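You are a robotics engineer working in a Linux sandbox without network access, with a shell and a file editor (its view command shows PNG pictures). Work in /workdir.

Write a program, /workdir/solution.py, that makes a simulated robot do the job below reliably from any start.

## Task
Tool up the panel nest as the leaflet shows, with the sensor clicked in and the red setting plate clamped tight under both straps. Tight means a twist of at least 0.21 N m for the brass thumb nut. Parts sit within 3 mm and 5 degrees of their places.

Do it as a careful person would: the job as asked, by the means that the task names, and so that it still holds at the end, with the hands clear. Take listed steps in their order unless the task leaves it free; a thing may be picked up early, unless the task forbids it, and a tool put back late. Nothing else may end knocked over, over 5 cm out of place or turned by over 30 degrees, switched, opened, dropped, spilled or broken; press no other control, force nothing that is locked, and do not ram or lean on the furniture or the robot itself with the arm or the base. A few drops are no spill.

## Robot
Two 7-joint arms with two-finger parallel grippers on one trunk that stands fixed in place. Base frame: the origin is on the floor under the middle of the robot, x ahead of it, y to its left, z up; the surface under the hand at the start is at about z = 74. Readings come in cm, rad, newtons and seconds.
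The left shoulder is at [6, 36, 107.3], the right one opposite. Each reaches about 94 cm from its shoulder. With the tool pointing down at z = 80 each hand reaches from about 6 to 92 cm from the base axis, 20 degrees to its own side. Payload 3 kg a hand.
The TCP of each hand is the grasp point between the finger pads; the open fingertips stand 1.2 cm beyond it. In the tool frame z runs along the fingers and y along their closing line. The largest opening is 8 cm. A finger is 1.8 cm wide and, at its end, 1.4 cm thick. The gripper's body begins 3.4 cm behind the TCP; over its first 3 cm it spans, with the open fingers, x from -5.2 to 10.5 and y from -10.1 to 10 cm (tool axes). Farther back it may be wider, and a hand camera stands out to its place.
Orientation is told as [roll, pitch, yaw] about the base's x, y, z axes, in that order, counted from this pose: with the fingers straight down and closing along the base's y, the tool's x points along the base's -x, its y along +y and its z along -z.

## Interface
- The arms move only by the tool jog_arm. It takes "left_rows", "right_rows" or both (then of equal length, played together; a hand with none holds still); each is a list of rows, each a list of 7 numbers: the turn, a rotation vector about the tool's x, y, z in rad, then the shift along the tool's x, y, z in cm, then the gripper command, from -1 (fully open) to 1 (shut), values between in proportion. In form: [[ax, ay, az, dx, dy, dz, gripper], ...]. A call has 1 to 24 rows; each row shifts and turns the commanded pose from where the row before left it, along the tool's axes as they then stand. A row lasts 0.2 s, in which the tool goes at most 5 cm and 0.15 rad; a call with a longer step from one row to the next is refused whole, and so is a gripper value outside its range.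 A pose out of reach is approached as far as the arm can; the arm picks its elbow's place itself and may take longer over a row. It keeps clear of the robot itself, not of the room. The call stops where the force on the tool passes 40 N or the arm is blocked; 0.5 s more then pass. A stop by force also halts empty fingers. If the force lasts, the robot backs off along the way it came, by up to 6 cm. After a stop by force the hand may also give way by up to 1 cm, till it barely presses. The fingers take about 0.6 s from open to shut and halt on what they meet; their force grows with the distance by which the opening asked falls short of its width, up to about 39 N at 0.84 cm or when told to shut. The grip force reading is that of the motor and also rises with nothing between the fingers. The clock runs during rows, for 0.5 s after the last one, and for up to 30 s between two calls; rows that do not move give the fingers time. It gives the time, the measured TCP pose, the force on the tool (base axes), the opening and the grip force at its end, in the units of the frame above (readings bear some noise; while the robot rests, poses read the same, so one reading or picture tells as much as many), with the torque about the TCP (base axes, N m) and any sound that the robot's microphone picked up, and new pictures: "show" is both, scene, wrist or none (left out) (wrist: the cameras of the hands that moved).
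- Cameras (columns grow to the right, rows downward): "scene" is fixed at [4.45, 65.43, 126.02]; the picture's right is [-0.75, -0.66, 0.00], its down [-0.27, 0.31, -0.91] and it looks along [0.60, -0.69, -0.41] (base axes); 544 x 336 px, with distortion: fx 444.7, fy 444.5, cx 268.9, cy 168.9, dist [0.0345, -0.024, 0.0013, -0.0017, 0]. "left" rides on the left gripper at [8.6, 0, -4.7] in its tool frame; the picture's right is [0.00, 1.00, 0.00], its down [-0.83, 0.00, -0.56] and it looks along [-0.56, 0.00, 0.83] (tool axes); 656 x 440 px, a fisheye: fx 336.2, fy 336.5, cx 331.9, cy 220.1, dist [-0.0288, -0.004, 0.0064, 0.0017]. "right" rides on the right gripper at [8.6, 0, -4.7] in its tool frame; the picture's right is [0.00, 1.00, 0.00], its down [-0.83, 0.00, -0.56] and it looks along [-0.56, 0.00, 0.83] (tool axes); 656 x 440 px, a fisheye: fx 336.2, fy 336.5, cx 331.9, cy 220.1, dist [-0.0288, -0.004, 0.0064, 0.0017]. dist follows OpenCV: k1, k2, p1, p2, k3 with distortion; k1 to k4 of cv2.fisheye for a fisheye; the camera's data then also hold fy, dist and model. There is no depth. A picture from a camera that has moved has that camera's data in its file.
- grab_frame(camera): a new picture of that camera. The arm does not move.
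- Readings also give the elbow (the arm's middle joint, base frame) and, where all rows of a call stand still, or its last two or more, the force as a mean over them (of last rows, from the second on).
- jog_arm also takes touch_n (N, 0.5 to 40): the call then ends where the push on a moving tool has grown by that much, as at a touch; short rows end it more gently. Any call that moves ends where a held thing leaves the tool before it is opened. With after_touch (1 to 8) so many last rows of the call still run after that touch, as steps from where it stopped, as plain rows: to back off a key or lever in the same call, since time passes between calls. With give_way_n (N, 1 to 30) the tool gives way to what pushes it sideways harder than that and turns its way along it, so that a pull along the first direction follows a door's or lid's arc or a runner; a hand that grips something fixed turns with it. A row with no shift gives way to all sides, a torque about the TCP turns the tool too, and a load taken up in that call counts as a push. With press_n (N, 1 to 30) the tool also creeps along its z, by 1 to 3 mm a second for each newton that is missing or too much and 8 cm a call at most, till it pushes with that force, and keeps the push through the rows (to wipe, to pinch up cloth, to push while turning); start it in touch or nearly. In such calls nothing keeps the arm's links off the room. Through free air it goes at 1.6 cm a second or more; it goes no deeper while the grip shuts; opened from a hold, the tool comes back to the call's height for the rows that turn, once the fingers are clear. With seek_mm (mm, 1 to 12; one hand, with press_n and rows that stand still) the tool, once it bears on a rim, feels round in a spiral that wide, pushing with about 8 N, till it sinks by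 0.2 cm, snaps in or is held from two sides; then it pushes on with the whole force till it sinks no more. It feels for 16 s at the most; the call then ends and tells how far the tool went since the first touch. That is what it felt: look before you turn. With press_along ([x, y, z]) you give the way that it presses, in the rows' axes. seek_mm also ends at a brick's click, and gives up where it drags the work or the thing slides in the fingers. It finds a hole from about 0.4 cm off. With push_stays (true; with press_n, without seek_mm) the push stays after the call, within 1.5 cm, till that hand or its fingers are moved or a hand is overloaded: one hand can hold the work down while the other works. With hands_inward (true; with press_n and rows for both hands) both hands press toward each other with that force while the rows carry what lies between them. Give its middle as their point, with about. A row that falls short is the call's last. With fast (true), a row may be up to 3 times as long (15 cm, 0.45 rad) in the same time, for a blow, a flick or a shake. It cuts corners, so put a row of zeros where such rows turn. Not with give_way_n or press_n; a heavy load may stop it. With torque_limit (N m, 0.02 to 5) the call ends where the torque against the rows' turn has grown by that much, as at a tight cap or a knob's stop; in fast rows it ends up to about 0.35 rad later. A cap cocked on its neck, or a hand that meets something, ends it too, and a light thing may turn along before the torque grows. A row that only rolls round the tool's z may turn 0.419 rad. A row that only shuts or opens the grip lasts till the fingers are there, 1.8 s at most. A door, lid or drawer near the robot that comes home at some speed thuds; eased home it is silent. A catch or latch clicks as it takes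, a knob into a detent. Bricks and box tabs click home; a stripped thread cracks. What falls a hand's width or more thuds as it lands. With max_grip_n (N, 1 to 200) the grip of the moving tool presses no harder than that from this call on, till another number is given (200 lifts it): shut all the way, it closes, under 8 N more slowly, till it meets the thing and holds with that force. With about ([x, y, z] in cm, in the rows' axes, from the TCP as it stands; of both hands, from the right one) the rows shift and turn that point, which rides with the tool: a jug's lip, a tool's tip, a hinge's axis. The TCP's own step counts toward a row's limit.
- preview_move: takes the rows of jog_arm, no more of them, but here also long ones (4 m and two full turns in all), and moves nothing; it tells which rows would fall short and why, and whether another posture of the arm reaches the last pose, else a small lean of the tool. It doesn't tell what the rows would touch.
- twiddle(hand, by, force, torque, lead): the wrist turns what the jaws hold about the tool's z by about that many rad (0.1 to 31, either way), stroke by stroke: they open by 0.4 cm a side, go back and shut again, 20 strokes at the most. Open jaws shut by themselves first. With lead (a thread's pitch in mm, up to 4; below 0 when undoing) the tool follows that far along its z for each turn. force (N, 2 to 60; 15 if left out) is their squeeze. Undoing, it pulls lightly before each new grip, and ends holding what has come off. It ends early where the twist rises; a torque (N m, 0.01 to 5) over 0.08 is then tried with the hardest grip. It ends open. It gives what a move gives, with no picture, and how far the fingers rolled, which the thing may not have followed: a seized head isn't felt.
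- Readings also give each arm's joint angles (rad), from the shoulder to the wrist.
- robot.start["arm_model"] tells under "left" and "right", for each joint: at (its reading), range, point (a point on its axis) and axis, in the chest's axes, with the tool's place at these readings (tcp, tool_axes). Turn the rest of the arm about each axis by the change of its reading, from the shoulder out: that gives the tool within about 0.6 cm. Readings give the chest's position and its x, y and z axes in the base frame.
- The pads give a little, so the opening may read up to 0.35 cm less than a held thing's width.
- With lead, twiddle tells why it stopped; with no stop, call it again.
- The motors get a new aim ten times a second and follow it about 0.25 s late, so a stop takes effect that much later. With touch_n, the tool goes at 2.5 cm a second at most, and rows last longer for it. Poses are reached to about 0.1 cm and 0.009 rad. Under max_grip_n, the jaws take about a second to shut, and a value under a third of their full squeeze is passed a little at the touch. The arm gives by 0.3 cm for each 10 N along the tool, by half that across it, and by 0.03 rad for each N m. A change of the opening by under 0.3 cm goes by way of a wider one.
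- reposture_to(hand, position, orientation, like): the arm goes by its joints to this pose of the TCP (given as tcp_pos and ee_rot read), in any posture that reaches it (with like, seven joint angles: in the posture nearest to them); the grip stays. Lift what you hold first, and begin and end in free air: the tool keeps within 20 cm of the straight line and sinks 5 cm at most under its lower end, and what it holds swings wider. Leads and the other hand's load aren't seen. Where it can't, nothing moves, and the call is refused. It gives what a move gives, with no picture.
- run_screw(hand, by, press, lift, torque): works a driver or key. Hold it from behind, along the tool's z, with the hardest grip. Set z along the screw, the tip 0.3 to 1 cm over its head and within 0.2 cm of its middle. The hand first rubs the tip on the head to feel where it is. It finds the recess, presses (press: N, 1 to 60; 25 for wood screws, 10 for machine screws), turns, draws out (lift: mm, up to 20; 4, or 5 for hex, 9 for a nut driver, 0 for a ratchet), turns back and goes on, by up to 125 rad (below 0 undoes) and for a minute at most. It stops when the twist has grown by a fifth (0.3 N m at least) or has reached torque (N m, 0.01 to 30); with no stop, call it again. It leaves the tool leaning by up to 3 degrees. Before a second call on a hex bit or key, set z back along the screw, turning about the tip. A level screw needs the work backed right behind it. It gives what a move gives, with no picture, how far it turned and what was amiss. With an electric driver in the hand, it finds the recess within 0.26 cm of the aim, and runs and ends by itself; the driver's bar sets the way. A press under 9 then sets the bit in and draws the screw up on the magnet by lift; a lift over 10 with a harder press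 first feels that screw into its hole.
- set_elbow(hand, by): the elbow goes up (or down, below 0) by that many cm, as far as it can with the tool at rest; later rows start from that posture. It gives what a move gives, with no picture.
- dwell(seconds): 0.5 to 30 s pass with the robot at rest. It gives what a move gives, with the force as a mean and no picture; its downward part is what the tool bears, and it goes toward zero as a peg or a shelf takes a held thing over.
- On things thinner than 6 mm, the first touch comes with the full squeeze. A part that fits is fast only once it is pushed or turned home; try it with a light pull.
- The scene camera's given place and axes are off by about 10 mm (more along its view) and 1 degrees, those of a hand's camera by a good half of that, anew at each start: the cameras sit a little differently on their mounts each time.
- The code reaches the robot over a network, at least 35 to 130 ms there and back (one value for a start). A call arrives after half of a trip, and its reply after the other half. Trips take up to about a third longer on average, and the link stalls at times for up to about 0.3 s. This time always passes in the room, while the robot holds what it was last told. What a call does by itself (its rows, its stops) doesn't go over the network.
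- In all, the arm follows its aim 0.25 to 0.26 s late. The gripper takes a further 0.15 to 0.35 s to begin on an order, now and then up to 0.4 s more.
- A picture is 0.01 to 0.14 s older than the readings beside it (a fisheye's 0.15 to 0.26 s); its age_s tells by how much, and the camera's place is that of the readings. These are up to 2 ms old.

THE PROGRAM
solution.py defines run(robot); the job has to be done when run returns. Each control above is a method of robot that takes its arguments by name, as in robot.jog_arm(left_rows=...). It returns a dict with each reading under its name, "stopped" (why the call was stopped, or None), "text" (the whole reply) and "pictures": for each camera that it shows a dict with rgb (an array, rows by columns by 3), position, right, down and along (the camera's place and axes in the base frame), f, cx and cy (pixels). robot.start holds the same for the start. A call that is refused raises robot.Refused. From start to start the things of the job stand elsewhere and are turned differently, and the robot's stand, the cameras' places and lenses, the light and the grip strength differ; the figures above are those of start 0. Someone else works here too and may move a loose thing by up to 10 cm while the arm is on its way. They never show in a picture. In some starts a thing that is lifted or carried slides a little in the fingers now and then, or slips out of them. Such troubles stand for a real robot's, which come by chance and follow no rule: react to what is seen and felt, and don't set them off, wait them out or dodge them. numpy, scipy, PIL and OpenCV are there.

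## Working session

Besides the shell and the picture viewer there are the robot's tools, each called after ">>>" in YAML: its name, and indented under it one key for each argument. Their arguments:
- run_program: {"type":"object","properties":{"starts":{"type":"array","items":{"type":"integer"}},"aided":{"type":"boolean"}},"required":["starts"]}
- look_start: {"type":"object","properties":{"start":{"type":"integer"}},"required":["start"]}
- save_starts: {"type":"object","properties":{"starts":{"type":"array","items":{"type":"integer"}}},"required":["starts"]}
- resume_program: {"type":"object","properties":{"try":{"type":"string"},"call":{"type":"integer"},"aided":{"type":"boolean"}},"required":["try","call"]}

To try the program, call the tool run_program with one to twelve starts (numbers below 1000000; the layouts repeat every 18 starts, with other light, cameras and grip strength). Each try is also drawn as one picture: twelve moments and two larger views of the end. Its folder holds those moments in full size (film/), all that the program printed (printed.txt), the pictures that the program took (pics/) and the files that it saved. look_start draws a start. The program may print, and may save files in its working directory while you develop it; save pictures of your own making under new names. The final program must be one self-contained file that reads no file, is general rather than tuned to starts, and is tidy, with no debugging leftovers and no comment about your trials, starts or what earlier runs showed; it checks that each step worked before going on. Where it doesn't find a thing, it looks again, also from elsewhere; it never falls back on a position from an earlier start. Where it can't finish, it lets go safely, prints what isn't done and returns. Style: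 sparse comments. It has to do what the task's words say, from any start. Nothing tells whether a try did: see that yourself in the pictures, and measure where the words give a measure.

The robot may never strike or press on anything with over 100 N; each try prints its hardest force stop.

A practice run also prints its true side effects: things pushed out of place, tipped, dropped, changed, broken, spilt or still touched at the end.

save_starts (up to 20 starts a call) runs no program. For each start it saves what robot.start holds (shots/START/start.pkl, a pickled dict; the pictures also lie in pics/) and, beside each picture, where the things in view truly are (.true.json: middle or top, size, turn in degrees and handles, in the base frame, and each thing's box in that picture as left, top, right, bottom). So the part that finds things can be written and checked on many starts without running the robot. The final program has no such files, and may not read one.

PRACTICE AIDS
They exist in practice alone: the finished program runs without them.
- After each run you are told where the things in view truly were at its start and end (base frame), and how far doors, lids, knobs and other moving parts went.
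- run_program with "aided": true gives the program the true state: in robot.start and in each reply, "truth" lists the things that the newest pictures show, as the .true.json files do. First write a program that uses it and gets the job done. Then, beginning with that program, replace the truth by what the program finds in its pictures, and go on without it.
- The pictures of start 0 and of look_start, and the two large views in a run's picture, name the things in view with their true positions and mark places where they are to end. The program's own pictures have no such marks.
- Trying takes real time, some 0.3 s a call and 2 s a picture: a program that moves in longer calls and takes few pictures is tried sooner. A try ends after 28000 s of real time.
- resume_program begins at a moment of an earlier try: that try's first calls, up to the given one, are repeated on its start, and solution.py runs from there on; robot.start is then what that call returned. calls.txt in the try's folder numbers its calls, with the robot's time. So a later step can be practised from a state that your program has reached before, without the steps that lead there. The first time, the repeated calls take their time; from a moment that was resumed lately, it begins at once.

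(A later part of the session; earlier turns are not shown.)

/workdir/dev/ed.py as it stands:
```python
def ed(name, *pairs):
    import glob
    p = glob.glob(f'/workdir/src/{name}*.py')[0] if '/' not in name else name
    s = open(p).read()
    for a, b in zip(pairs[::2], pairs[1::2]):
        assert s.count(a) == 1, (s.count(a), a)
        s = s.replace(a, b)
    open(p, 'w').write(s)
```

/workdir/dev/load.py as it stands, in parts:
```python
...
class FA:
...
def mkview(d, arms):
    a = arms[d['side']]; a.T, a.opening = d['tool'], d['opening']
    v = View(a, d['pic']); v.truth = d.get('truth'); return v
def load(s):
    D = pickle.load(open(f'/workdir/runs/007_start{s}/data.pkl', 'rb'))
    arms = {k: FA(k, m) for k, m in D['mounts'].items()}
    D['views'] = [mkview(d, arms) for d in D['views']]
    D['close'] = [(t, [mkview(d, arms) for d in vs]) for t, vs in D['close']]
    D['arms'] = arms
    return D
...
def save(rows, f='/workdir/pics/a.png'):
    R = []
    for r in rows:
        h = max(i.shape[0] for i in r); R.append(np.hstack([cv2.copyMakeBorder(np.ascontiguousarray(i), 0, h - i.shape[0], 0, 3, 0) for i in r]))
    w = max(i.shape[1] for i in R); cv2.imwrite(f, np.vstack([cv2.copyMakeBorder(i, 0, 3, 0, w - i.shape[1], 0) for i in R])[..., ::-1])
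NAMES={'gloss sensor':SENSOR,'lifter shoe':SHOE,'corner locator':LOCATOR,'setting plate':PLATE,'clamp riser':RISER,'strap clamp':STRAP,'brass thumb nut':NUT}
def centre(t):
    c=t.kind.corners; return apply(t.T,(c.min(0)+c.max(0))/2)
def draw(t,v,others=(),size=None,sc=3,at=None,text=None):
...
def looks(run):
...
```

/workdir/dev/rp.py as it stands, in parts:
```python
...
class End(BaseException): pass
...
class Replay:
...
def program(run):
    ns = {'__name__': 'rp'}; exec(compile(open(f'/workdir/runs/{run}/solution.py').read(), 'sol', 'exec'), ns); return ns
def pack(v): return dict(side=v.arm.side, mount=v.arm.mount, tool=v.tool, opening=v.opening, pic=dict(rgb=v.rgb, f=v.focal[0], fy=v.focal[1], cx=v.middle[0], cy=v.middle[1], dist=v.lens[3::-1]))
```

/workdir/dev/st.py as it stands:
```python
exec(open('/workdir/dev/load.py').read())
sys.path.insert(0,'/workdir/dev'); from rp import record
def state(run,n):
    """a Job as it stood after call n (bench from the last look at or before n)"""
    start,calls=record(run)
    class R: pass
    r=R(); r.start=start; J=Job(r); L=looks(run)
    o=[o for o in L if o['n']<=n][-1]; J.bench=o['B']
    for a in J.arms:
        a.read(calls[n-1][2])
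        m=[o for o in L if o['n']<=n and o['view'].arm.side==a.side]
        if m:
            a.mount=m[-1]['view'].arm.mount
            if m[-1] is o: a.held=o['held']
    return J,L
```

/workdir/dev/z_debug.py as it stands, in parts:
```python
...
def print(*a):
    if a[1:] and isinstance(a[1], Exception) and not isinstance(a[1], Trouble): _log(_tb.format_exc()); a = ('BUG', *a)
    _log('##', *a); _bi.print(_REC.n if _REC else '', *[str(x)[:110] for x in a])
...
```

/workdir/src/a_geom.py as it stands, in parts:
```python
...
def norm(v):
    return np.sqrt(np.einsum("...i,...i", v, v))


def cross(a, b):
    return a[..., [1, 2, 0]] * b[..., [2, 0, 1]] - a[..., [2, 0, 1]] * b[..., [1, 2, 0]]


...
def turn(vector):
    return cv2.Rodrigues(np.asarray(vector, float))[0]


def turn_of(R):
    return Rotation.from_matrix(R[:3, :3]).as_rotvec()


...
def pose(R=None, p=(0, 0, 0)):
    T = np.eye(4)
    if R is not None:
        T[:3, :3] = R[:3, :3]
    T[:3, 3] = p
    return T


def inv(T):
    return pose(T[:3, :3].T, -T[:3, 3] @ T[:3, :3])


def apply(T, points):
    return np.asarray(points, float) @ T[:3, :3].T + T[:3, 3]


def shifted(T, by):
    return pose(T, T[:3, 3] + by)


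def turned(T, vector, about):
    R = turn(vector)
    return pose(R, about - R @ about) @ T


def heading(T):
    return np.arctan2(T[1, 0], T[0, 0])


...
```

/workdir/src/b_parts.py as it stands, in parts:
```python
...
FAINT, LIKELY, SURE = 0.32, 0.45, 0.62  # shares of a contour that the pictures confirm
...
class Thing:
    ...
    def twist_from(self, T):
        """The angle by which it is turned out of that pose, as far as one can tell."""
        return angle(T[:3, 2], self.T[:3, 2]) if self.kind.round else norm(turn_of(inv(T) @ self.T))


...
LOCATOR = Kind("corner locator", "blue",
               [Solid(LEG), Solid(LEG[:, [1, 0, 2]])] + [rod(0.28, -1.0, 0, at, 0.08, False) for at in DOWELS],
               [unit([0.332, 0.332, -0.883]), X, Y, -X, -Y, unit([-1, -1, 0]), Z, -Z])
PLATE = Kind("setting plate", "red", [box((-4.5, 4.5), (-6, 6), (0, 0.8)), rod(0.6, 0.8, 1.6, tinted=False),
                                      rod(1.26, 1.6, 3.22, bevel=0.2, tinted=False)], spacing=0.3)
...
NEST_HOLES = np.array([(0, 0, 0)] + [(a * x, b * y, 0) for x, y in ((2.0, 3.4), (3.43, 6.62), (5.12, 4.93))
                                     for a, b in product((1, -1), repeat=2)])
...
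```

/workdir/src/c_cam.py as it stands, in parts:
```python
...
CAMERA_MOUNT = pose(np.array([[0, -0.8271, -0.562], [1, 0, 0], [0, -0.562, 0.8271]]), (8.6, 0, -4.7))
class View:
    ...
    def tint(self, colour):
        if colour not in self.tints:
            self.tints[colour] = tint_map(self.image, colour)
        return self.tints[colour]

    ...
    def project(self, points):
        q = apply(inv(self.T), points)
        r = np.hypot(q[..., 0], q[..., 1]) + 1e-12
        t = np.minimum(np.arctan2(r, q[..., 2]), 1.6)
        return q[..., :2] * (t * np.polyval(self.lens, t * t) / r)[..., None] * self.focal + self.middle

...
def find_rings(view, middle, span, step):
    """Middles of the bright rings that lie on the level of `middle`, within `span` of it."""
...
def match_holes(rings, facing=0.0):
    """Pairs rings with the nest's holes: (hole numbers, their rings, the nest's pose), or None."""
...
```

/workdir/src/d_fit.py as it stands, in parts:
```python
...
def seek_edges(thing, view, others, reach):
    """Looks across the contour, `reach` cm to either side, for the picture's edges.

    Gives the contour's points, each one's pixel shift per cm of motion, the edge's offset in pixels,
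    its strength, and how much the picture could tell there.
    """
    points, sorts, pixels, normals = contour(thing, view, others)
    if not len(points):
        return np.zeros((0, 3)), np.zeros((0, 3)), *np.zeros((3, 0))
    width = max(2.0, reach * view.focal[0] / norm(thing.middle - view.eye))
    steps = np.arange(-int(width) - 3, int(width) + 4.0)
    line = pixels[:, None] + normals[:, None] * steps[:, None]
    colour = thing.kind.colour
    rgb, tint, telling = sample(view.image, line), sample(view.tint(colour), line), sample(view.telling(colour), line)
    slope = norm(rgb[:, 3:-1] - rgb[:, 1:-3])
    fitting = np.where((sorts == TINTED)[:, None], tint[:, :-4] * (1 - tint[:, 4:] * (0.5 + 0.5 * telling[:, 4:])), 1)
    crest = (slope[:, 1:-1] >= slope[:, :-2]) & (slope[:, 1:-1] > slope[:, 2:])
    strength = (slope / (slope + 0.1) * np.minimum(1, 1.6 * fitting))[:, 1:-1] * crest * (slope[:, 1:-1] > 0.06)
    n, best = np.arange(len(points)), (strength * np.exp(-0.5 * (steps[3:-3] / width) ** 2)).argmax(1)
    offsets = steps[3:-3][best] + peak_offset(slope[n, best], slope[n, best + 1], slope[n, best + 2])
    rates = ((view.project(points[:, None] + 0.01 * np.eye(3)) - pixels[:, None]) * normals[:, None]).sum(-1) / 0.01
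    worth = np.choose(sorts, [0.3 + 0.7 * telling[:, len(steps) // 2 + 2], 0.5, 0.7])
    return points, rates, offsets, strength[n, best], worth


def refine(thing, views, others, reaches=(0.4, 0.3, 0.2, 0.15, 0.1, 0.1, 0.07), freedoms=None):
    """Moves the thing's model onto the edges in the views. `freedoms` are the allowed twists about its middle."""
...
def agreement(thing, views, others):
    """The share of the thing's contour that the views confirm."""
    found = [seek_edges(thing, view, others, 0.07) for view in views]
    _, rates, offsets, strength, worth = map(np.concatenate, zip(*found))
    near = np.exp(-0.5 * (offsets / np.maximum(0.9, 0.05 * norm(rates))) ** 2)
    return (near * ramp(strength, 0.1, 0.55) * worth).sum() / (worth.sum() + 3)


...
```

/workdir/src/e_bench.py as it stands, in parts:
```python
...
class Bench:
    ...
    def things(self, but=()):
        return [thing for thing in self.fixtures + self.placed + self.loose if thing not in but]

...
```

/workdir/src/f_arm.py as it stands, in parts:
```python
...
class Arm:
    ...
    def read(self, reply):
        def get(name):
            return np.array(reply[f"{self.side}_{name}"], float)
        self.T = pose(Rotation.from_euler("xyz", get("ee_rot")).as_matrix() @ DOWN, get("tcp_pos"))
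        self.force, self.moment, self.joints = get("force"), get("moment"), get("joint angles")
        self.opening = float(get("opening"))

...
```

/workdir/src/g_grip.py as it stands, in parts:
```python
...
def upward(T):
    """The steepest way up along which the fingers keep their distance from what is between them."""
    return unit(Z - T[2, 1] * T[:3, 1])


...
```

View /workdir/pics/a.png

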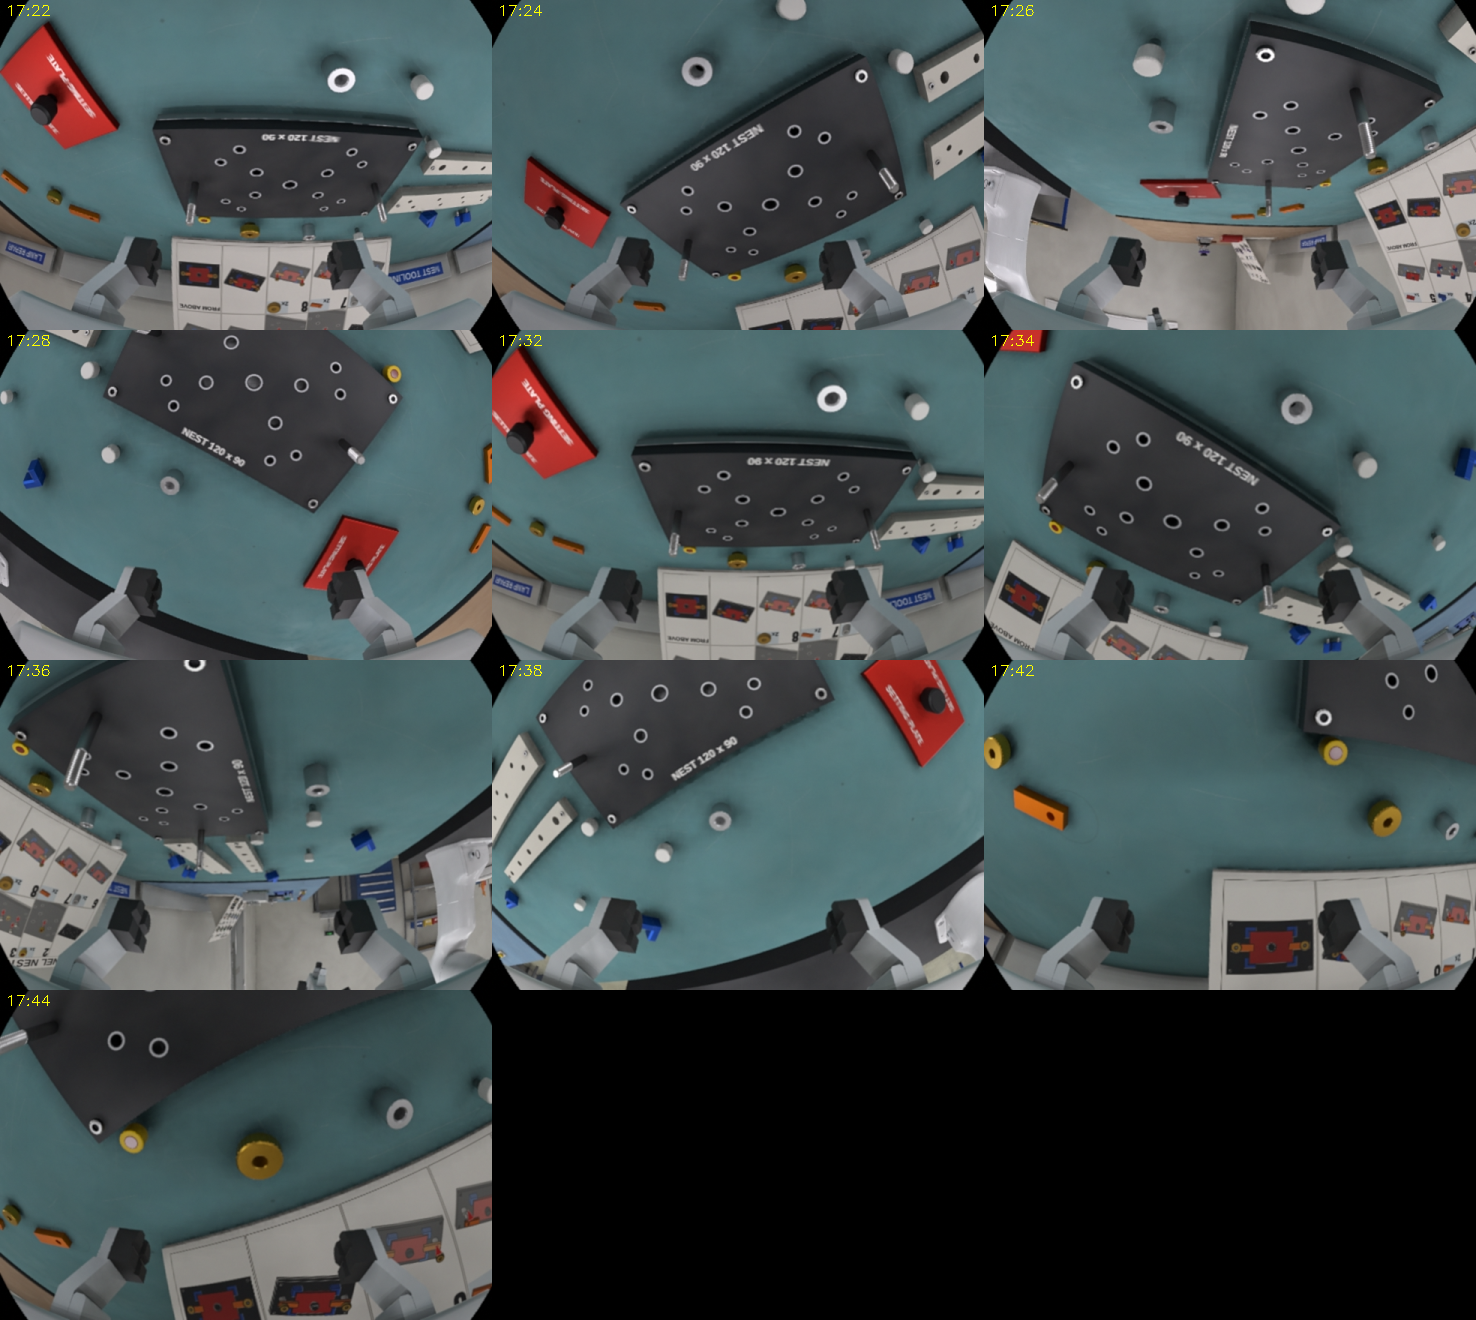

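```bash
cd /workdir && cat > dev/n4.py <<'EOF'
exec(open('/workdir/dev/st.py').read())
from rp import *
for run in sys.argv[1:]:
    ns=program(run); r=Replay(run,48); got=[]
    cal=ns['calibrate']; ns['print']=lambda *a:None
    def c(views,arms,nest):
        T=cal(views,arms,nest); got.append((views,arms,T))
        if len(got)==2: raise End()
        return T
    ns['calibrate']=c
    try: ns['run'](r)
    except End: pass
    views,arms,T=got[-1]
    print(run,T[:3,3],[ (a.side,(inv(CAMERA_MOUNT)@a.mount)[:3,3],np.degrees(turn_of(inv(CAMERA_MOUNT)@a.mount))) for a in arms])
    S=[]
    for v in views:
        m=match_holes(find_rings(v,T[:3,3],11,0.06),heading(T))
        if m:
            e=v.project(apply(T,NEST_HOLES[m[0]]))-v.project(m[1]); S.append((pack(v),m[0],v.project(m[1])))
            print('  ',v.arm.side,len(e),'d%.0f'%norm(v.eye-T[:3,3]),e.mean(0),e.std(0))
    pickle.dump((S,T,[pack(v) for v in views]),open(f'/workdir/runs/{run}/cal.pkl','wb'))
EOF
python dev/n4.py 013_start17 013_start14
```

```text
013_start17 [60.01 -5.04 75.94] [('left', array([ 0.2 , -0.09, -0.96]), array([-0.21, -0.09, -0.75])), ('right', array([0.04, 0.12, 0.29]), array([-0.86,  1.06, -0.1 ]))]
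   left 13 d38 [-0.02 -0.13] [0.09 0.13]
   left 11 d47 [0.43 0.08] [0.09 0.12]
   left 12 d70 [-0.15  0.05] [0.11 0.11]
   right 13 d52 [ 0.12 -0.01] [0.11 0.08]
   right 13 d33 [-0.03 -0.07] [0.17 0.12]
   right 13 d42 [0.24 0.08] [0.19 0.15]
   right 12 d61 [-0.29  0.01] [0.15 0.22]
   left 13 d25 [ 0.07 -0.36] [0.06 0.26]
   left 13 d22 [-0.08  0.01] [0.07 0.07]
   left 11 d24 [ 0.61 -0.38] [0.12 0.25]
   left 11 d21 [ 1.21 -0.2 ] [0.22 0.29]
   right 13 d24 [ 0.17 -0.3 ] [0.23 0.07]
   right 13 d20 [-0.08 -0.01] [0.08 0.08]
   right 11 d21 [ 0.52 -1.13] [0.18 0.51]
   right 10 d21 [ 1.77 -0.59] [0.26 0.12]
013_start14 [ 60.01 -14.98  76.02] [('left', array([ 0.25, -0.38,  1.06]), array([-0.07,  0.01,  0.18])), ('right', array([ 0.31, -0.29,  0.2 ]), array([-0.29,  0.28,  0.41]))]
   left 13 d43 [-0.03  0.03] [0.06 0.08]
   left 12 d50 [-0.02 -0.03] [0.07 0.11]
   right 13 d44 [ 0.04 -0.23] [0.13 0.1 ]
   right 13 d32 [-0.01 -0.1 ] [0.05 0.08]
   right 13 d41 [0.01 0.25] [0.11 0.16]
   right 11 d54 [-0.08  0.16] [0.13 0.13]
   left 13 d19 [0.14 0.08] [0.1  0.11]
   left 13 d16 [-0.01 -0.22] [0.09 0.06]
   left 12 d18 [-0.03  0.11] [0.1  0.14]
   left 13 d21 [-0.09  0.06] [0.09 0.13]
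   right 13 d20 [0.24 0.16] [0.21 0.12]
   right 13 d17 [-0.16  0.02] [0.12 0.16]
   right 12 d21 [-0.24 -0.26] [0.09 0.07]
   right 13 d22 [0.25 0.04] [0.13 0.11]
```

```bash
cd /workdir && (python dev/n4.py 013_start5 013_start6 013_start7 013_start12 012_start16 012_start31 > /tmp/o1 & python dev/n4.py 013_start20 013_start29 012_start8 009_start0 009_start11 009_start13 009_start15 009_start4 > /tmp/o2; wait); cat > dev/n5.py <<'EOF'
exec(open('/workdir/dev/load.py').read())
for f in sorted(glob.glob('/workdir/runs/0*/cal.pkl')):
    S,nest,_=pickle.load(open(f,'rb')); arms={k:FA(k,CAMERA_MOUNT) for k in ('left','right')}
    S=[(mkview(d,arms),NEST_HOLES[h],p) for d,h,p in S]
    print(f.split('/')[-2])
    for model in ('base','tilt','roll'):
        def unpack(x):
            for arm,e in zip(arms.values(),x[4:16].reshape(-1,6)): arm.mount=CAMERA_MOUNT@pose(turn(e[3:]/50),e[:3])
            return pose(turn([x[16],x[17],0] if model=='tilt' else [0,0,0.])@turn(Z*x[3]),x[:3])
        def misses(x):
            T=unpack(x); out=[]
            for v,h,p in S:
                tool=v.tool
                if model=='roll': v.tool=pose(turn(x[16:19] if v.arm.side=='left' else x[19:22])@tool[:3,:3],tool[:3,3])
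                out.append((v.project(apply(T,h))-p).ravel()); v.tool=tool
            return np.concatenate(out+[0.1*x[4:]])
        fit=least_squares(misses,np.r_[nest[:3,3],heading(nest),np.zeros(18)],loss='soft_l1',f_scale=0.3)
        T=unpack(fit.x)
        print('   ',model,'rms %.3f'%np.sqrt((fit.fun**2).mean()),T[:3,3],np.degrees(fit.x[16:]),[apply(inv(a.mount),Z*0.7)[:2] for a in arms.values()])
EOF
python dev/n5.py
```

```text
009_start0
    base rms 0.205 [64.994 -5.011 76.016] [0. 0. 0. 0. 0. 0.] [array([0.018, 3.593]), array([-0.555,  4.403])]
    tilt rms 0.204 [64.994 -5.012 76.016] [0.012 0.017 0.    0.    0.    0.   ] [array([0.018, 3.592]), array([-0.555,  4.403])]
    roll rms 0.198 [64.999 -5.02  76.019] [-0.035 -0.045 -0.082 -0.04  -0.01   0.066] [array([0.022, 3.583]), array([-0.54 ,  4.399])]
009_start11
    base rms 0.271 [69.994 -5.002 75.981] [0. 0. 0. 0. 0. 0.] [array([0.365, 4.142]), array([0.128, 4.034])]
    tilt rms 0.269 [69.994 -5.002 75.985] [ 0.029 -0.071  0.     0.     0.     0.   ] [array([0.367, 4.141]), array([0.127, 4.032])]
    roll rms 0.190 [69.995 -5.018 75.985] [-0.149  0.057  0.26  -0.035 -0.068 -0.094] [array([0.406, 4.136]), array([0.125, 4.031])]
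009_start13
    base rms 0.169 [64.998  5.02  76.017] [0. 0. 0. 0. 0. 0.] [array([-0.54 ,  4.794]), array([-0.341,  4.564])]
    tilt rms 0.168 [64.998  5.021 76.018] [-0.044 -0.01   0.     0.     0.     0.   ] [array([-0.54 ,  4.794]), array([-0.34 ,  4.563])]
    roll rms 0.154 [65.005  5.004 76.015] [-0.044 -0.041 -0.125 -0.075 -0.026 -0.034] [array([-0.538,  4.785]), array([-0.33 ,  4.562])]
009_start15
    base rms 0.221 [59.991  0.    76.008] [0. 0. 0. 0. 0. 0.] [array([0.157, 4.099]), array([-0.371,  4.606])]
    tilt rms 0.221 [59.991  0.001 76.008] [-0.036 -0.006  0.     0.     0.     0.   ] [array([0.157, 4.1  ]), array([-0.371,  4.605])]
    roll rms 0.210 [59.992  0.006 76.009] [ 0.028  0.006 -0.052  0.019 -0.027  0.182] [array([0.15 , 4.099]), array([-0.368,  4.603])]
009_start4
    base rms 0.213 [64.993  0.003 76.022] [0. 0. 0. 0. 0. 0.] [array([-0.282,  3.626]), array([0.12 , 4.139])]
    tilt rms 0.213 [64.993  0.003 76.021] [-0.006  0.032  0.     0.     0.     0.   ] [array([-0.282,  3.626]), array([0.12 , 4.139])]
    roll rms 0.198 [64.998 -0.008 76.024] [-0.079 -0.021 -0.02  -0.036 -0.058  0.061] [array([-0.271,  3.619]), array([0.127, 4.136])]
012_start16
    base rms 0.210 [ 59.987 -10.01   76.003] [0. 0. 0. 0. 0. 0.] [array([-0.533,  4.016]), array([-0.306,  4.149])]
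    tilt rms 0.208 [ 59.987 -10.01   76.003] [0.02  0.073 0.    0.    0.    0.   ] [array([-0.534,  4.014]), array([-0.305,  4.148])]
    roll rms 0.185 [ 59.974 -10.011  75.992] [-0.009  0.116  0.011 -0.012 -0.009 -0.009] [array([-0.533,  4.039]), array([-0.315,  4.16 ])]
012_start31
    base rms 0.243 [64.984  5.027 76.036] [0. 0. 0. 0. 0. 0.] [array([-0.106,  4.312]), array([0.108, 4.656])]
    tilt rms 0.243 [64.984  5.027 76.035] [-0.002 -0.037  0.     0.     0.     0.   ] [array([-0.105,  4.313]), array([0.108, 4.657])]
    roll rms 0.216 [64.996  5.028 76.042] [ 0.055 -0.061  0.232 -0.052 -0.065  0.006] [array([-0.11 ,  4.304]), array([0.111, 4.641])]
012_start8
    base rms 0.210 [59.987 -9.987 76.002] [0. 0. 0. 0. 0. 0.] [array([0.011, 4.331]), array([-0.706,  3.478])]
    tilt rms 0.207 [59.987 -9.986 76.   ] [-0.031  0.061  0.     0.     0.     0.   ] [array([0.01 , 4.331]), array([-0.706,  3.478])]
    roll rms 0.178 [60.    -9.997 76.003] [-0.08  -0.055  0.165 -0.047 -0.105  0.144] [array([0.023, 4.322]), array([-0.691,  3.469])]
013_start12
    base rms 0.257 [60.003  0.019 75.991] [0. 0. 0. 0. 0. 0.] [array([-0.313,  3.75 ]), array([-0.306,  4.514])]
    tilt rms 0.256 [60.002  0.019 75.991] [ 0.001 -0.044  0.     0.     0.     0.   ] [array([-0.313,  3.75 ]), array([-0.306,  4.515])]
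    roll rms 0.235 [60.029  0.006 75.994] [-0.051 -0.111  0.069 -0.063 -0.122  0.17 ] [array([-0.303,  3.729]), array([-0.28 ,  4.499])]
013_start14
    base rms 0.178 [ 60.009 -14.983  76.016] [0. 0. 0. 0. 0. 0.] [array([-0.237,  4.45 ]), array([-0.318,  4.326])]
    tilt rms 0.177 [ 60.009 -14.983  76.016] [ 0.025 -0.03   0.     0.     0.     0.   ] [array([-0.237,  4.45 ]), array([-0.318,  4.327])]
    roll rms 0.159 [ 60.015 -15.     76.011] [-0.042 -0.003  0.074 -0.098 -0.033 -0.087] [array([-0.225,  4.449]), array([-0.31 ,  4.315])]
013_start17
    base rms 0.209 [59.998 -4.981 76.013] [0. 0. 0. 0. 0. 0.] [array([-0.269,  4.131]), array([-0.285,  3.771])]
    tilt rms 0.209 [59.998 -4.981 76.012] [-0.001  0.029  0.     0.     0.     0.   ] [array([-0.27,  4.13]), array([-0.285,  3.771])]
    roll rms 0.194 [59.982 -4.991 76.004] [-0.003  0.056  0.078 -0.074  0.075  0.03 ] [array([-0.261,  4.145]), array([-0.271,  3.777])]
013_start20
    base rms 0.197 [59.996 -0.002 76.015] [0. 0. 0. 0. 0. 0.] [array([-0.537,  4.358]), array([-0.007,  3.387])]
    tilt rms 0.193 [59.996 -0.002 76.016] [0.059 0.006 0.    0.    0.    0.   ] [array([-0.537,  4.355]), array([-0.007,  3.388])]
    roll rms 0.194 [59.99  -0.004 76.01 ] [ 0.008  0.038  0.042 -0.017  0.033  0.017] [array([-0.533,  4.366]), array([-0.005,  3.394])]
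013_start29
    base rms 0.184 [69.99  -4.985 76.007] [0. 0. 0. 0. 0. 0.] [array([-0.329,  3.846]), array([0.448, 4.68 ])]
    tilt rms 0.181 [69.989 -4.985 76.008] [ 0.021 -0.055  0.     0.     0.     0.   ] [array([-0.328,  3.846]), array([0.448, 4.681])]
    roll rms 0.166 [70.002 -4.992 76.006] [ 0.003 -0.06  -0.017 -0.071 -0.047 -0.084] [array([-0.331,  3.838]), array([0.455, 4.668])]
013_start5
    base rms 0.208 [69.993 -9.992 76.047] [0. 0. 0. 0. 0. 0.] [array([-0.446,  4.249]), array([-0.388,  3.983])]
    tilt rms 0.207 [69.993 -9.992 76.047] [-0.016 -0.006  0.     0.     0.     0.   ] [array([-0.446,  4.249]), array([-0.388,  3.983])]
    roll rms 0.184 [70.001 -9.999 76.051] [-0.057 -0.056  0.122 -0.019 -0.033  0.202] [array([-0.433,  4.238]), array([-0.367,  3.98 ])]
013_start6
    base rms 0.201 [59.996 -9.974 76.024] [0. 0. 0. 0. 0. 0.] [array([0.042, 4.098]), array([0.541, 3.334])]
    tilt rms 0.200 [59.996 -9.974 76.024] [ 0.009 -0.043  0.     0.     0.     0.   ] [array([0.042, 4.099]), array([0.541, 3.335])]
    roll rms 0.194 [60.004 -9.981 76.027] [-0.038 -0.062 -0.001 -0.025 -0.017  0.065] [array([0.048, 4.088]), array([0.555, 3.329])]
013_start7
    base rms 0.202 [65.006 -4.994 75.972] [0. 0. 0. 0. 0. 0.] [array([-0.209,  3.575]), array([-0.024,  4.16 ])]
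    tilt rms 0.200 [65.006 -4.994 75.974] [ 0.038 -0.049  0.     0.     0.     0.   ] [array([-0.209,  3.573]), array([-0.024,  4.159])]
    roll rms 0.185 [64.996 -4.993 75.97 ] [-0.005  0.059  0.185  0.009  0.041  0.104] [array([-0.198,  3.585]), array([-0.02,  4.17])]
```

```bash
cd /workdir && cat > dev/n6.py <<'EOF'
exec(open('/workdir/dev/st.py').read())
from rp import *
for run in sys.argv[1:]:
    ns=program(run); r=Replay(run,48); ns['print']=lambda *a:None
    ls=ns['least_squares']; k=[]
    def c(f,x0,**kw):
        fit=ls(f,x0,**kw); print(run,fit.status,fit.nfev,fit.x[:3],'rms %.2f max %.1f n %d'%(np.sqrt((fit.fun**2).mean()),abs(fit.fun).max(),len(fit.fun)), (abs(fit.fun)>3).sum()); k.append(1)
        if len(k)==2: raise End()
        return fit
    ns['least_squares']=c
    try: ns['run'](r)
    except End: pass
EOF
python dev/n6.py 013_start17 013_start14
```

```text
013_start17 2 25 [53.6  -4.02 78.52] rms 0.17 max 0.6 n 184 0
013_start17 2 37 [60.01 -5.04 75.94] rms 0.19 max 0.6 n 230 0
013_start14 2 20 [ 60.38 -16.51  78.76] rms 0.13 max 0.4 n 162 0
013_start14 3 30 [ 60.01 -14.98  76.02] rms 0.18 max 0.6 n 362 0
```

```bash
cd /workdir && cat > dev/n7.py <<'EOF'
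exec(open('/workdir/dev/load.py').read())
for f in sorted(glob.glob('/workdir/runs/0*/cal.pkl')):
    S0,nest,_=pickle.load(open(f,'rb')); arms={k:FA(k,CAMERA_MOUNT) for k in ('left','right')}
    S0=[(mkview(d,arms),NEST_HOLES[h],p) for d,h,p in S0]; true=np.r_[(nest[:2,3]/5).round()*5,76]
    out=[]
    for S in ([s for s in S0 if s[0].tool[2,3]>98],S0):
      for w in (0.1,1,3):
        def unpack(x):
            for arm,e in zip(arms.values(),x[4:16].reshape(-1,6)): arm.mount=CAMERA_MOUNT@pose(turn(e[3:]/50),e[:3])
            return pose(turn(Z*x[3]),x[:3])
        def misses(x):
            T=unpack(x)
            return np.concatenate([(v.project(apply(T,h))-p).ravel() for v,h,p in S]+[w*x[4:]])
        fit=least_squares(misses,np.r_[nest[:3,3],heading(nest),np.zeros(12)],loss='soft_l1',f_scale=0.3)
        out.append((unpack(fit.x)[:3,3]-true).round(2))
    print(f.split('/')[-2],*out)
EOF
python dev/n7.py
```

```text
009_start0 [-0.91  1.22  0.1 ] [-0.11 -0.21 -0.12] [-0.22 -0.23  0.13] [-0.01 -0.01  0.02] [-0.01 -0.01  0.02] [-0.01 -0.01  0.02]
009_start11 [ 0.22  0.58 -0.35] [ 0.04  0.22 -0.16] [ 0.04  0.2  -0.14] [-0.01 -0.   -0.02] [-0.01 -0.   -0.02] [-0.01 -0.   -0.02]
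009_start13 [0.41 0.74 2.16] [ 0.71 -0.47  0.02] [ 0.7  -0.48  0.01] [-0.    0.02  0.02] [-0.    0.02  0.02] [-0.    0.02  0.02]
009_start15 [-1.73  2.66 -2.48] [ 0.34  0.04 -0.53] [ 0.43  0.   -0.64] [-0.01  0.    0.01] [-0.01  0.    0.01] [-0.01  0.    0.01]
009_start4 [-1.26 -0.51 -1.39] [-0.34 -0.15  0.36] [-0.34 -0.13  0.34] [-0.01  0.    0.02] [-0.01  0.    0.02] [-0.01  0.    0.02]
012_start16 [ 0.23 -1.35  0.53] [ 0.02 -0.55 -0.06] [ 0.02 -0.51 -0.1 ] [-0.01 -0.01  0.  ] [-0.01 -0.01  0.  ] [-0.01 -0.01  0.  ]
012_start31 [ 0.86 -0.68 -0.77] [ 0.58  0.02 -0.53] [ 0.57  0.03 -0.51] [-0.02  0.03  0.04] [-0.02  0.03  0.04] [-0.02  0.03  0.04]
012_start8 [-0.66 -0.89 -2.59] [-0.13 -0.25 -0.34] [-0.17 -0.29 -0.28] [-0.01  0.01  0.  ] [-0.01  0.01  0.  ] [-0.01  0.01 -0.  ]
013_start12 [1.58 0.71 0.4 ] [ 0.15 -0.33 -0.03] [ 0.19 -0.33 -0.07] [ 0.    0.02 -0.01] [ 0.    0.02 -0.01] [ 0.    0.02 -0.01]
013_start14 [ 0.23 -1.55  2.73] [ 0.04 -0.26  0.79] [-0.01 -0.27  0.87] [0.01 0.02 0.02] [0.01 0.02 0.02] [0.01 0.02 0.02]
013_start17 [-6.49  0.96  2.51] [-0.11 -0.2  -0.11] [-0.12 -0.22 -0.04] [-0.    0.02  0.01] [-0.    0.02  0.01] [-0.    0.02  0.01]
013_start20 [-1.22 -2.65 -0.22] [-0.31 -0.35  0.28] [-0.31 -0.34  0.27] [-0.   -0.    0.02] [-0.   -0.    0.02] [-0.   -0.    0.02]
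013_start29 [-0.01 -1.26  0.33] [ 0.28 -0.06 -0.03] [ 0.25 -0.06  0.09] [-0.01  0.02  0.01] [-0.01  0.02  0.01] [-0.01  0.02  0.01]
013_start5 [-1.03 -1.12 -0.38] [ 0.32 -0.43 -0.67] [ 0.35 -0.41 -0.67] [-0.01  0.01  0.05] [-0.01  0.01  0.05] [-0.01  0.01  0.05]
013_start6 [-0.89  0.9  -0.26] [-0.16  0.39 -0.71] [-0.26  0.4  -0.82] [-0.    0.03  0.02] [-0.    0.03  0.02] [-0.    0.03  0.02]
013_start7 [ 0.44 -0.71 -0.32] [-0.15 -0.08 -0.2 ] [-0.18 -0.09 -0.13] [ 0.01  0.01 -0.03] [ 0.01  0.01 -0.03] [ 0.01  0.01 -0.03]
```

```bash
cd /workdir && python - <<'EOF'
import sys; sys.path.insert(0,'dev')
from ed import ed
ed('c_','[0.1 * x[4:]]','[2 * x[4:]]')
EOF
cat > dev/n8.py <<'EOF'
exec(open('/workdir/dev/st.py').read())
def see(load,T,views,others,var):
    y=T[:3,1]
    down = -upward(T) if abs(y[2]) < 0.9 else T[:3, 2]
    freedoms = [np.r_[down, 0, 0, 0], np.r_[cross(y, load.middle - apply(T, 0.7 * Z)), y],
                np.r_[cross(y, down), 0, 0, 0]] + [np.r_[0, 0, 0, load.T[:3, 2]]] * (load.kind in (LOCATOR, PLATE))
    fit = Thing(load.kind, load.T, agreement(load, views, others)); side=[]
    if var:
        side=[np.r_[0.3*y,0,0,0]]
        g=refine(load,views,others,(0.1,0.07),side)
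        if g.score>fit.score: fit=g
    starts = [(1, 0, 0), (2, 0, 0), (4, 0, 0), *product((2, 4), (0, 0.4), (0, -0.25, 0.25, -0.5, 0.5))]
    for count, slide, pitch in starts:
        if fit.score < 0.8 - 0.2 * bool(slide or pitch):
            guess = Thing(load.kind, shifted(turned(load.T, pitch * y, load.middle), slide * down))
            guess = refine(guess, views, others, (0.3, 0.2, 0.15, 0.1, 0.07), side+freedoms[:count])
            if guess.score > max(FAINT, fit.score + 0.05 * count): fit = guess
    return fit
def err(t,o):
    tr=[x for x in o['truth'] or [] if NAMES.get(x['name'].rstrip(' 0123456789')) is t.kind]
    if not tr: return None
    x=min(tr,key=lambda x:norm(np.array(x['centre'])-centre(t)))
    return norm(np.array(x['centre'])-centre(t)), abs(np.degrees(t.tilt)-x.get('tilt',0))
R=[]
for f in sorted(glob.glob('/workdir/runs/0*/looks.pkl'))[int(sys.argv[1])::2]:
    run=f.split('/')[-2]
    for o in looks(run):
        if o['held']:
            v=o['view']; B=o['B']; t=Thing(o['held'].kind,v.tool@o['held'].T); e0=err(t,o)
            if e0 is None or e0[0]>2: continue
            fits=[see(t,v.tool,[v],B.things(),var) for var in (0,1)]; es=[err(x,o) for x in fits]
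            R.append((e0,*es))
            if max(e[0] for e in es)>0.25 or max(e[1] for e in es)>4: print(run,o['n'],t.kind.name,np.array(e0),*[f'{np.array(e)} s{x.score:.2f}' for e,x in zip(es,fits)])
R=np.array(R); print(len(R),np.median(R,0),np.percentile(R,95,0))
EOF
(python dev/n8.py 0 > /tmp/o1 & python dev/n8.py 1 > /tmp/o2; wait); cat /tmp/o1 /tmp/o2 | cut -c1-150
```

```text
012_start5 154 lifter shoe [0.08  0.106] [ 0.547 15.977] s0.56 [0.087 0.106] s0.55
012_start5 238 lifter shoe [0.056 0.394] [0.142 5.26 ] s0.70 [0.049 0.394] s0.75
012_start5 243 lifter shoe [0.123 5.234] [0.123 5.234] s0.83 [0.12  5.234] s0.87
012_start5 250 lifter shoe [0.124 5.286] [0.124 5.286] s0.82 [0.12  5.286] s0.86
012_start5 344 corner locator [0.501 4.619] [0.685 0.293] s0.38 [0.438 0.353] s0.66
012_start5 348 corner locator [0.615 9.917] [0.615 9.917] s0.38 [0.462 9.917] s0.67
012_start5 354 corner locator [ 0.751 13.678] [ 0.583 21.509] s0.36 [0.131 3.538] s0.85
012_start7 413 corner locator [0.055 0.18 ] [0.466 4.209] s0.92 [0.474 4.141] s0.92
013_start7 425 corner locator [0.071 0.091] [0.463 3.978] s0.92 [0.449 4.052] s0.92
013_start7 573 clamp riser [  0.114 179.599] [  0.125 179.599] s0.79 [  0.113 179.599] s0.75
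328 [[0.074 0.229]
 [0.074 0.229]
 [0.075 0.229]] [[0.17  1.773]
 [0.169 1.678]
 [0.162 1.606]]
008_start1 279 corner locator [0.257 1.641] [0.257 1.641] s0.76 [0.264 1.641] s0.87
008_start3 537 thumb nut [0.071 0.025] [ 0.633 12.323] s0.61 [0.599 9.896] s0.65
008_start3 540 thumb nut [ 0.906 17.618] [ 0.906 17.618] s0.31 [ 0.905 17.618] s0.32
009_start11 191 corner locator [0.093 0.924] [0.391 1.619] s0.57 [0.154 0.924] s0.67
009_start11 196 corner locator [0.352 1.56 ] [0.083 0.954] s0.79 [0.31  9.889] s0.75
009_start11 219 corner locator [0.161 2.116] [0.277 2.116] s0.60 [0.105 1.708] s0.83
009_start11 333 corner locator [0.049 2.532] [0.139 4.439] s0.75 [0.147 4.706] s0.76
009_start15 251 corner locator [0.198 3.027] [0.258 5.349] s0.64 [0.13  3.027] s0.60
009_start15 255 corner locator [0.227 4.849] [0.227 4.849] s0.50 [0.285 3.2  ] s0.74
009_start15 260 corner locator [ 0.4   14.891] [0.281 8.119] s0.65 [0.079 3.202] s0.80
009_start15 313 corner locator [0.075 0.153] [0.111 6.148] s0.78 [0.111 6.158] s0.78
013_start17 141 lifter shoe [0.056 0.112] [0.149 9.078] s0.53 [0.131 0.112] s0.84
013_start17 201 lifter shoe [0.09  0.143] [ 0.421 22.279] s0.65 [ 0.427 22.37 ] s0.67
013_start17 205 lifter shoe [ 0.402 22.101] [ 0.402 22.101] s0.21 [ 0.402 22.101] s0.21
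013_start17 210 lifter shoe [ 0.402 22.101] [ 0.311 19.025] s0.65 [0.454 3.593] s0.61
013_start17 370 lifter shoe [0.112 0.888] [ 0.334 16.613] s0.47 [0.144 0.888] s0.82
013_start17 373 lifter shoe [ 0.33  17.024] [ 0.407 17.024] s0.42 [0.084 5.809] s0.86
013_start17 378 lifter shoe [ 0.483 17.024] [ 0.483 17.024] s0.43 [0.055 3.343] s0.87
013_start17 389 lifter shoe [ 0.414 37.893] [ 0.414 37.893] s0.04 [ 0.414 37.893] s0.04
013_start17 392 lifter shoe [ 0.329 39.681] [ 0.392 27.018] s0.35 [ 0.407 29.29 ] s0.32
013_start17 423 lifter shoe [0.135 0.152] [ 0.174 13.088] s0.36 [ 0.163 12.272] s0.37
013_start17 428 lifter shoe [ 0.166 12.448] [ 0.218 12.448] s0.79 [0.279 0.196] s0.89
013_start17 430 lifter shoe [ 0.233 12.448] [ 0.233 12.448] s0.78 [ 0.234 12.448] s0.79
013_start17 436 lifter shoe [ 0.216 12.907] [ 0.216 12.907] s0.80 [ 0.215 12.907] s0.80
013_start17 576 corner locator [0.11 0.  ] [0.196 6.711] s0.64 [0.051 0.   ] s0.80
013_start29 274 corner locator [0.209 4.827] [0.209 4.827] s0.54 [0.117 0.447] s0.87
013_start29 473 clamp riser [0.138 1.882] [0.138 1.882] s0.52 [0.273 1.902] s0.74
319 [[0.082 0.212]
 [0.083 0.229]
 [0.084 0.225]] [[0.227 3.867]
 [0.235 6.852]
 [0.199 3.207]]
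```

```bash
cd /workdir && cat > dev/n9.py <<'EOF'
exec(open('/workdir/dev/n8.py').read().split('R=[]')[0])
cols=[]
for run,n in [a.split(':') for a in sys.argv[1:]]:
    o={o['n']:o for o in looks(run)}[int(n)]
    v=o['view']; B=o['B']; t=Thing(o['held'].kind,v.tool@o['held'].T); f=see(t,v.tool,[v],B.things(),1)
    s=int(2.8*t.kind.radius*v.focal[0]/norm(t.middle-v.eye))
    a=draw(t,v,size=s,sc=280); b=draw(f,v,size=s,sc=280,at=t.middle); v.rgb=np.dstack([(v.tint(t.kind.colour)*255).astype(np.uint8)]*3)
    cols.append(np.vstack([a,b,draw(t,v,size=s,sc=280)]))
save([cols])
EOF
python dev/n9.py 008_start3:537 013_start17:201 013_start17:423 013_start7:425 009_start15:313
```

```text
(no output)
```

View /workdir/pics/a.png

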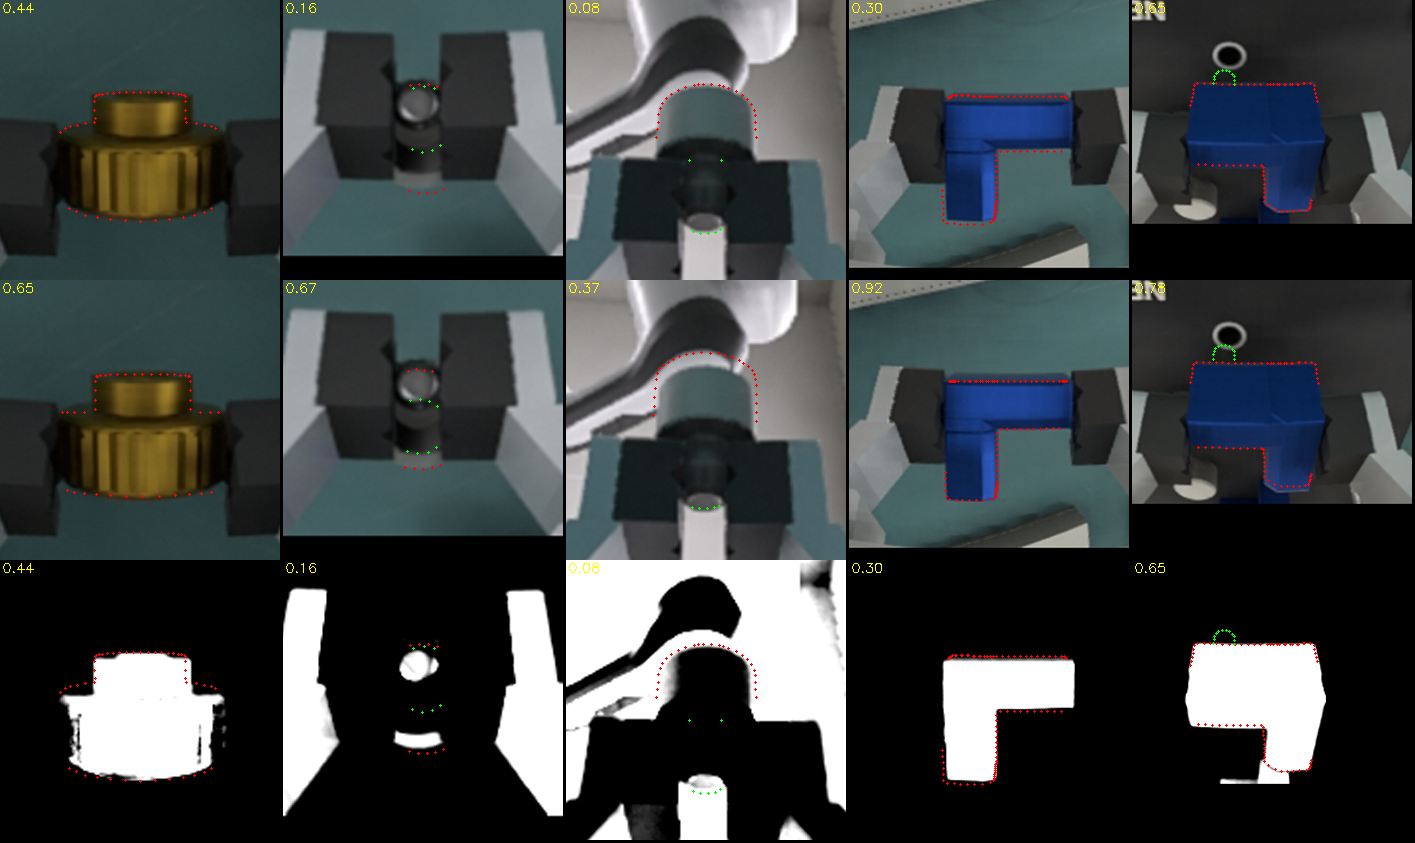

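```bash
cd /workdir && cat > dev/n10.py <<'EOF'
src=open('/workdir/dev/n8.py').read()
exec(src.split('def see')[0]); exec('def err'+src.split('def err')[1].split('R=[]')[0])
LEE=0; PRI=3
d=open('/workdir/src/d_fit.py').read()
exec(d.replace("np.minimum(1, 1.6 * fitting)","np.clip(1.6 * fitting, LEE, 1)").replace("worth.sum() + 3","worth.sum() + PRI"))
def see(load,T,views,others,var):
    global LEE,PRI
    LEE,PRI,K=var
    y=T[:3,1]
    down = -upward(T) if abs(y[2]) < 0.9 else T[:3, 2]
    freedoms = [np.r_[0.3*y,0,0,0],np.r_[down, 0, 0, 0], np.r_[cross(y, load.middle - apply(T, 0.7 * Z)), y],
                np.r_[cross(y, down), 0, 0, 0]] + [np.r_[0, 0, 0, load.T[:3, 2]]] * (load.kind in (LOCATOR, PLATE))
    fit = Thing(load.kind, load.T, agreement(load, views, others))
    starts = [(0,0,0),(1, 0, 0), (2, 0, 0), (4, 0, 0), *product((2, 4), (0, 0.4), (0, -0.25, 0.25, -0.5, 0.5))]
    for count, slide, pitch in starts:
        if fit.score < 0.8 - 0.2 * bool(slide or pitch):
            guess = Thing(load.kind, shifted(turned(load.T, pitch * y, load.middle), slide * down))
            guess = refine(guess, views, others, (0.3, 0.2, 0.15, 0.1, 0.07), freedoms[:count+1])
            if guess.score > max(FAINT, fit.score + 0.05 * count + K*norm(cross(guess.middle-load.middle,down))): fit = guess
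    return fit
VARS=[(0,3,0),(0.35,3,0),(0.55,3,0),(0.55,10,0),(0.55,10,0.3)]
R=[];P=[]; rng=np.random.default_rng(0)
for f in sorted(glob.glob('/workdir/runs/0*/looks.pkl'))[int(sys.argv[1])::2]:
    run=f.split('/')[-2]
    for o in looks(run):
        if o['held']:
            v=o['view']; B=o['B']; t=Thing(o['held'].kind,v.tool@o['held'].T); e0=err(t,o)
            if e0 is None or e0[0]>2 or e0[1]>90: continue
            fits=[see(t,v.tool,[v],B.things(),var) for var in VARS]; es=[err(x,o) for x in fits]
            R.append((e0,*es))
            if e0[0]<0.13 and e0[1]<1.5 and rng.random()<0.6:
                y=v.tool[:3,1]; T=shifted(turned(t.T,y*rng.choice([0,1])*rng.uniform(-.35,.35),apply(v.tool,.7*Z)),upward(v.tool)*rng.uniform(0.1,0.5))
                fits=[see(Thing(t.kind,T),v.tool,[v],B.things(),var) for var in VARS]
                P.append([(norm(x.middle-t.middle),np.degrees(x.twist_from(t.T))) for x in fits])
pickle.dump((R,P),open(f'/tmp/n10_{sys.argv[1]}.pkl','wb'))
EOF
time (python dev/n10.py 0 & python dev/n10.py 1; wait); python - <<'EOF'
import pickle,numpy as np
D=[pickle.load(open(f'/tmp/n10_{i}.pkl','rb')) for i in (0,1)]
for k in 0,1:
    A=np.array(D[0][k]+D[1][k]); print(len(A),((A[...,0]>0.25)|(A[...,1]>4)).sum(0),((A[...,0]>0.4)|(A[...,1]>9)).sum(0))
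EOF
```

```text
646 [28 25 25 24 19 21] [18 15 15 11 11 12]
301 [34 36 46 39 39] [13 12 16 11 12]
real	1m27.800s
user	2m42.940s
sys	0m1.727s
```

```bash
cd /workdir && sed -i 's/^VARS=.*/VARS=[(0,10,0),(0.35,10,0),(0.45,3,0.15),(0.45,10,0.1),(0,3,0.2)]/' dev/n10.py; (python dev/n10.py 0 & python dev/n10.py 1; wait); python - <<'EOF'
import pickle,numpy as np
D=[pickle.load(open(f'/tmp/n10_{i}.pkl','rb')) for i in (0,1)]
for k in 0,1:
    A=np.array(D[0][k]+D[1][k]); print(len(A),((A[...,0]>0.25)|(A[...,1]>4)).sum(0),((A[...,0]>0.4)|(A[...,1]>9)).sum(0))
    if k==0: A=A[(A[:,0,0]<0.2)&(A[:,0,1]<3)]; print(' good priors',len(A),((A[...,0]>0.25)|(A[...,1]>4)).sum(0),((A[...,0]>0.4)|(A[...,1]>9)).sum(0))
EOF
```

```text
646 [28 24 25 22 20 24] [18 15 17 13 14 17]
 good priors 608 [0 8 8 5 3 7] [0 4 5 2 2 5]
301 [30 32 35 31 32] [11 10 11  9 13]
```

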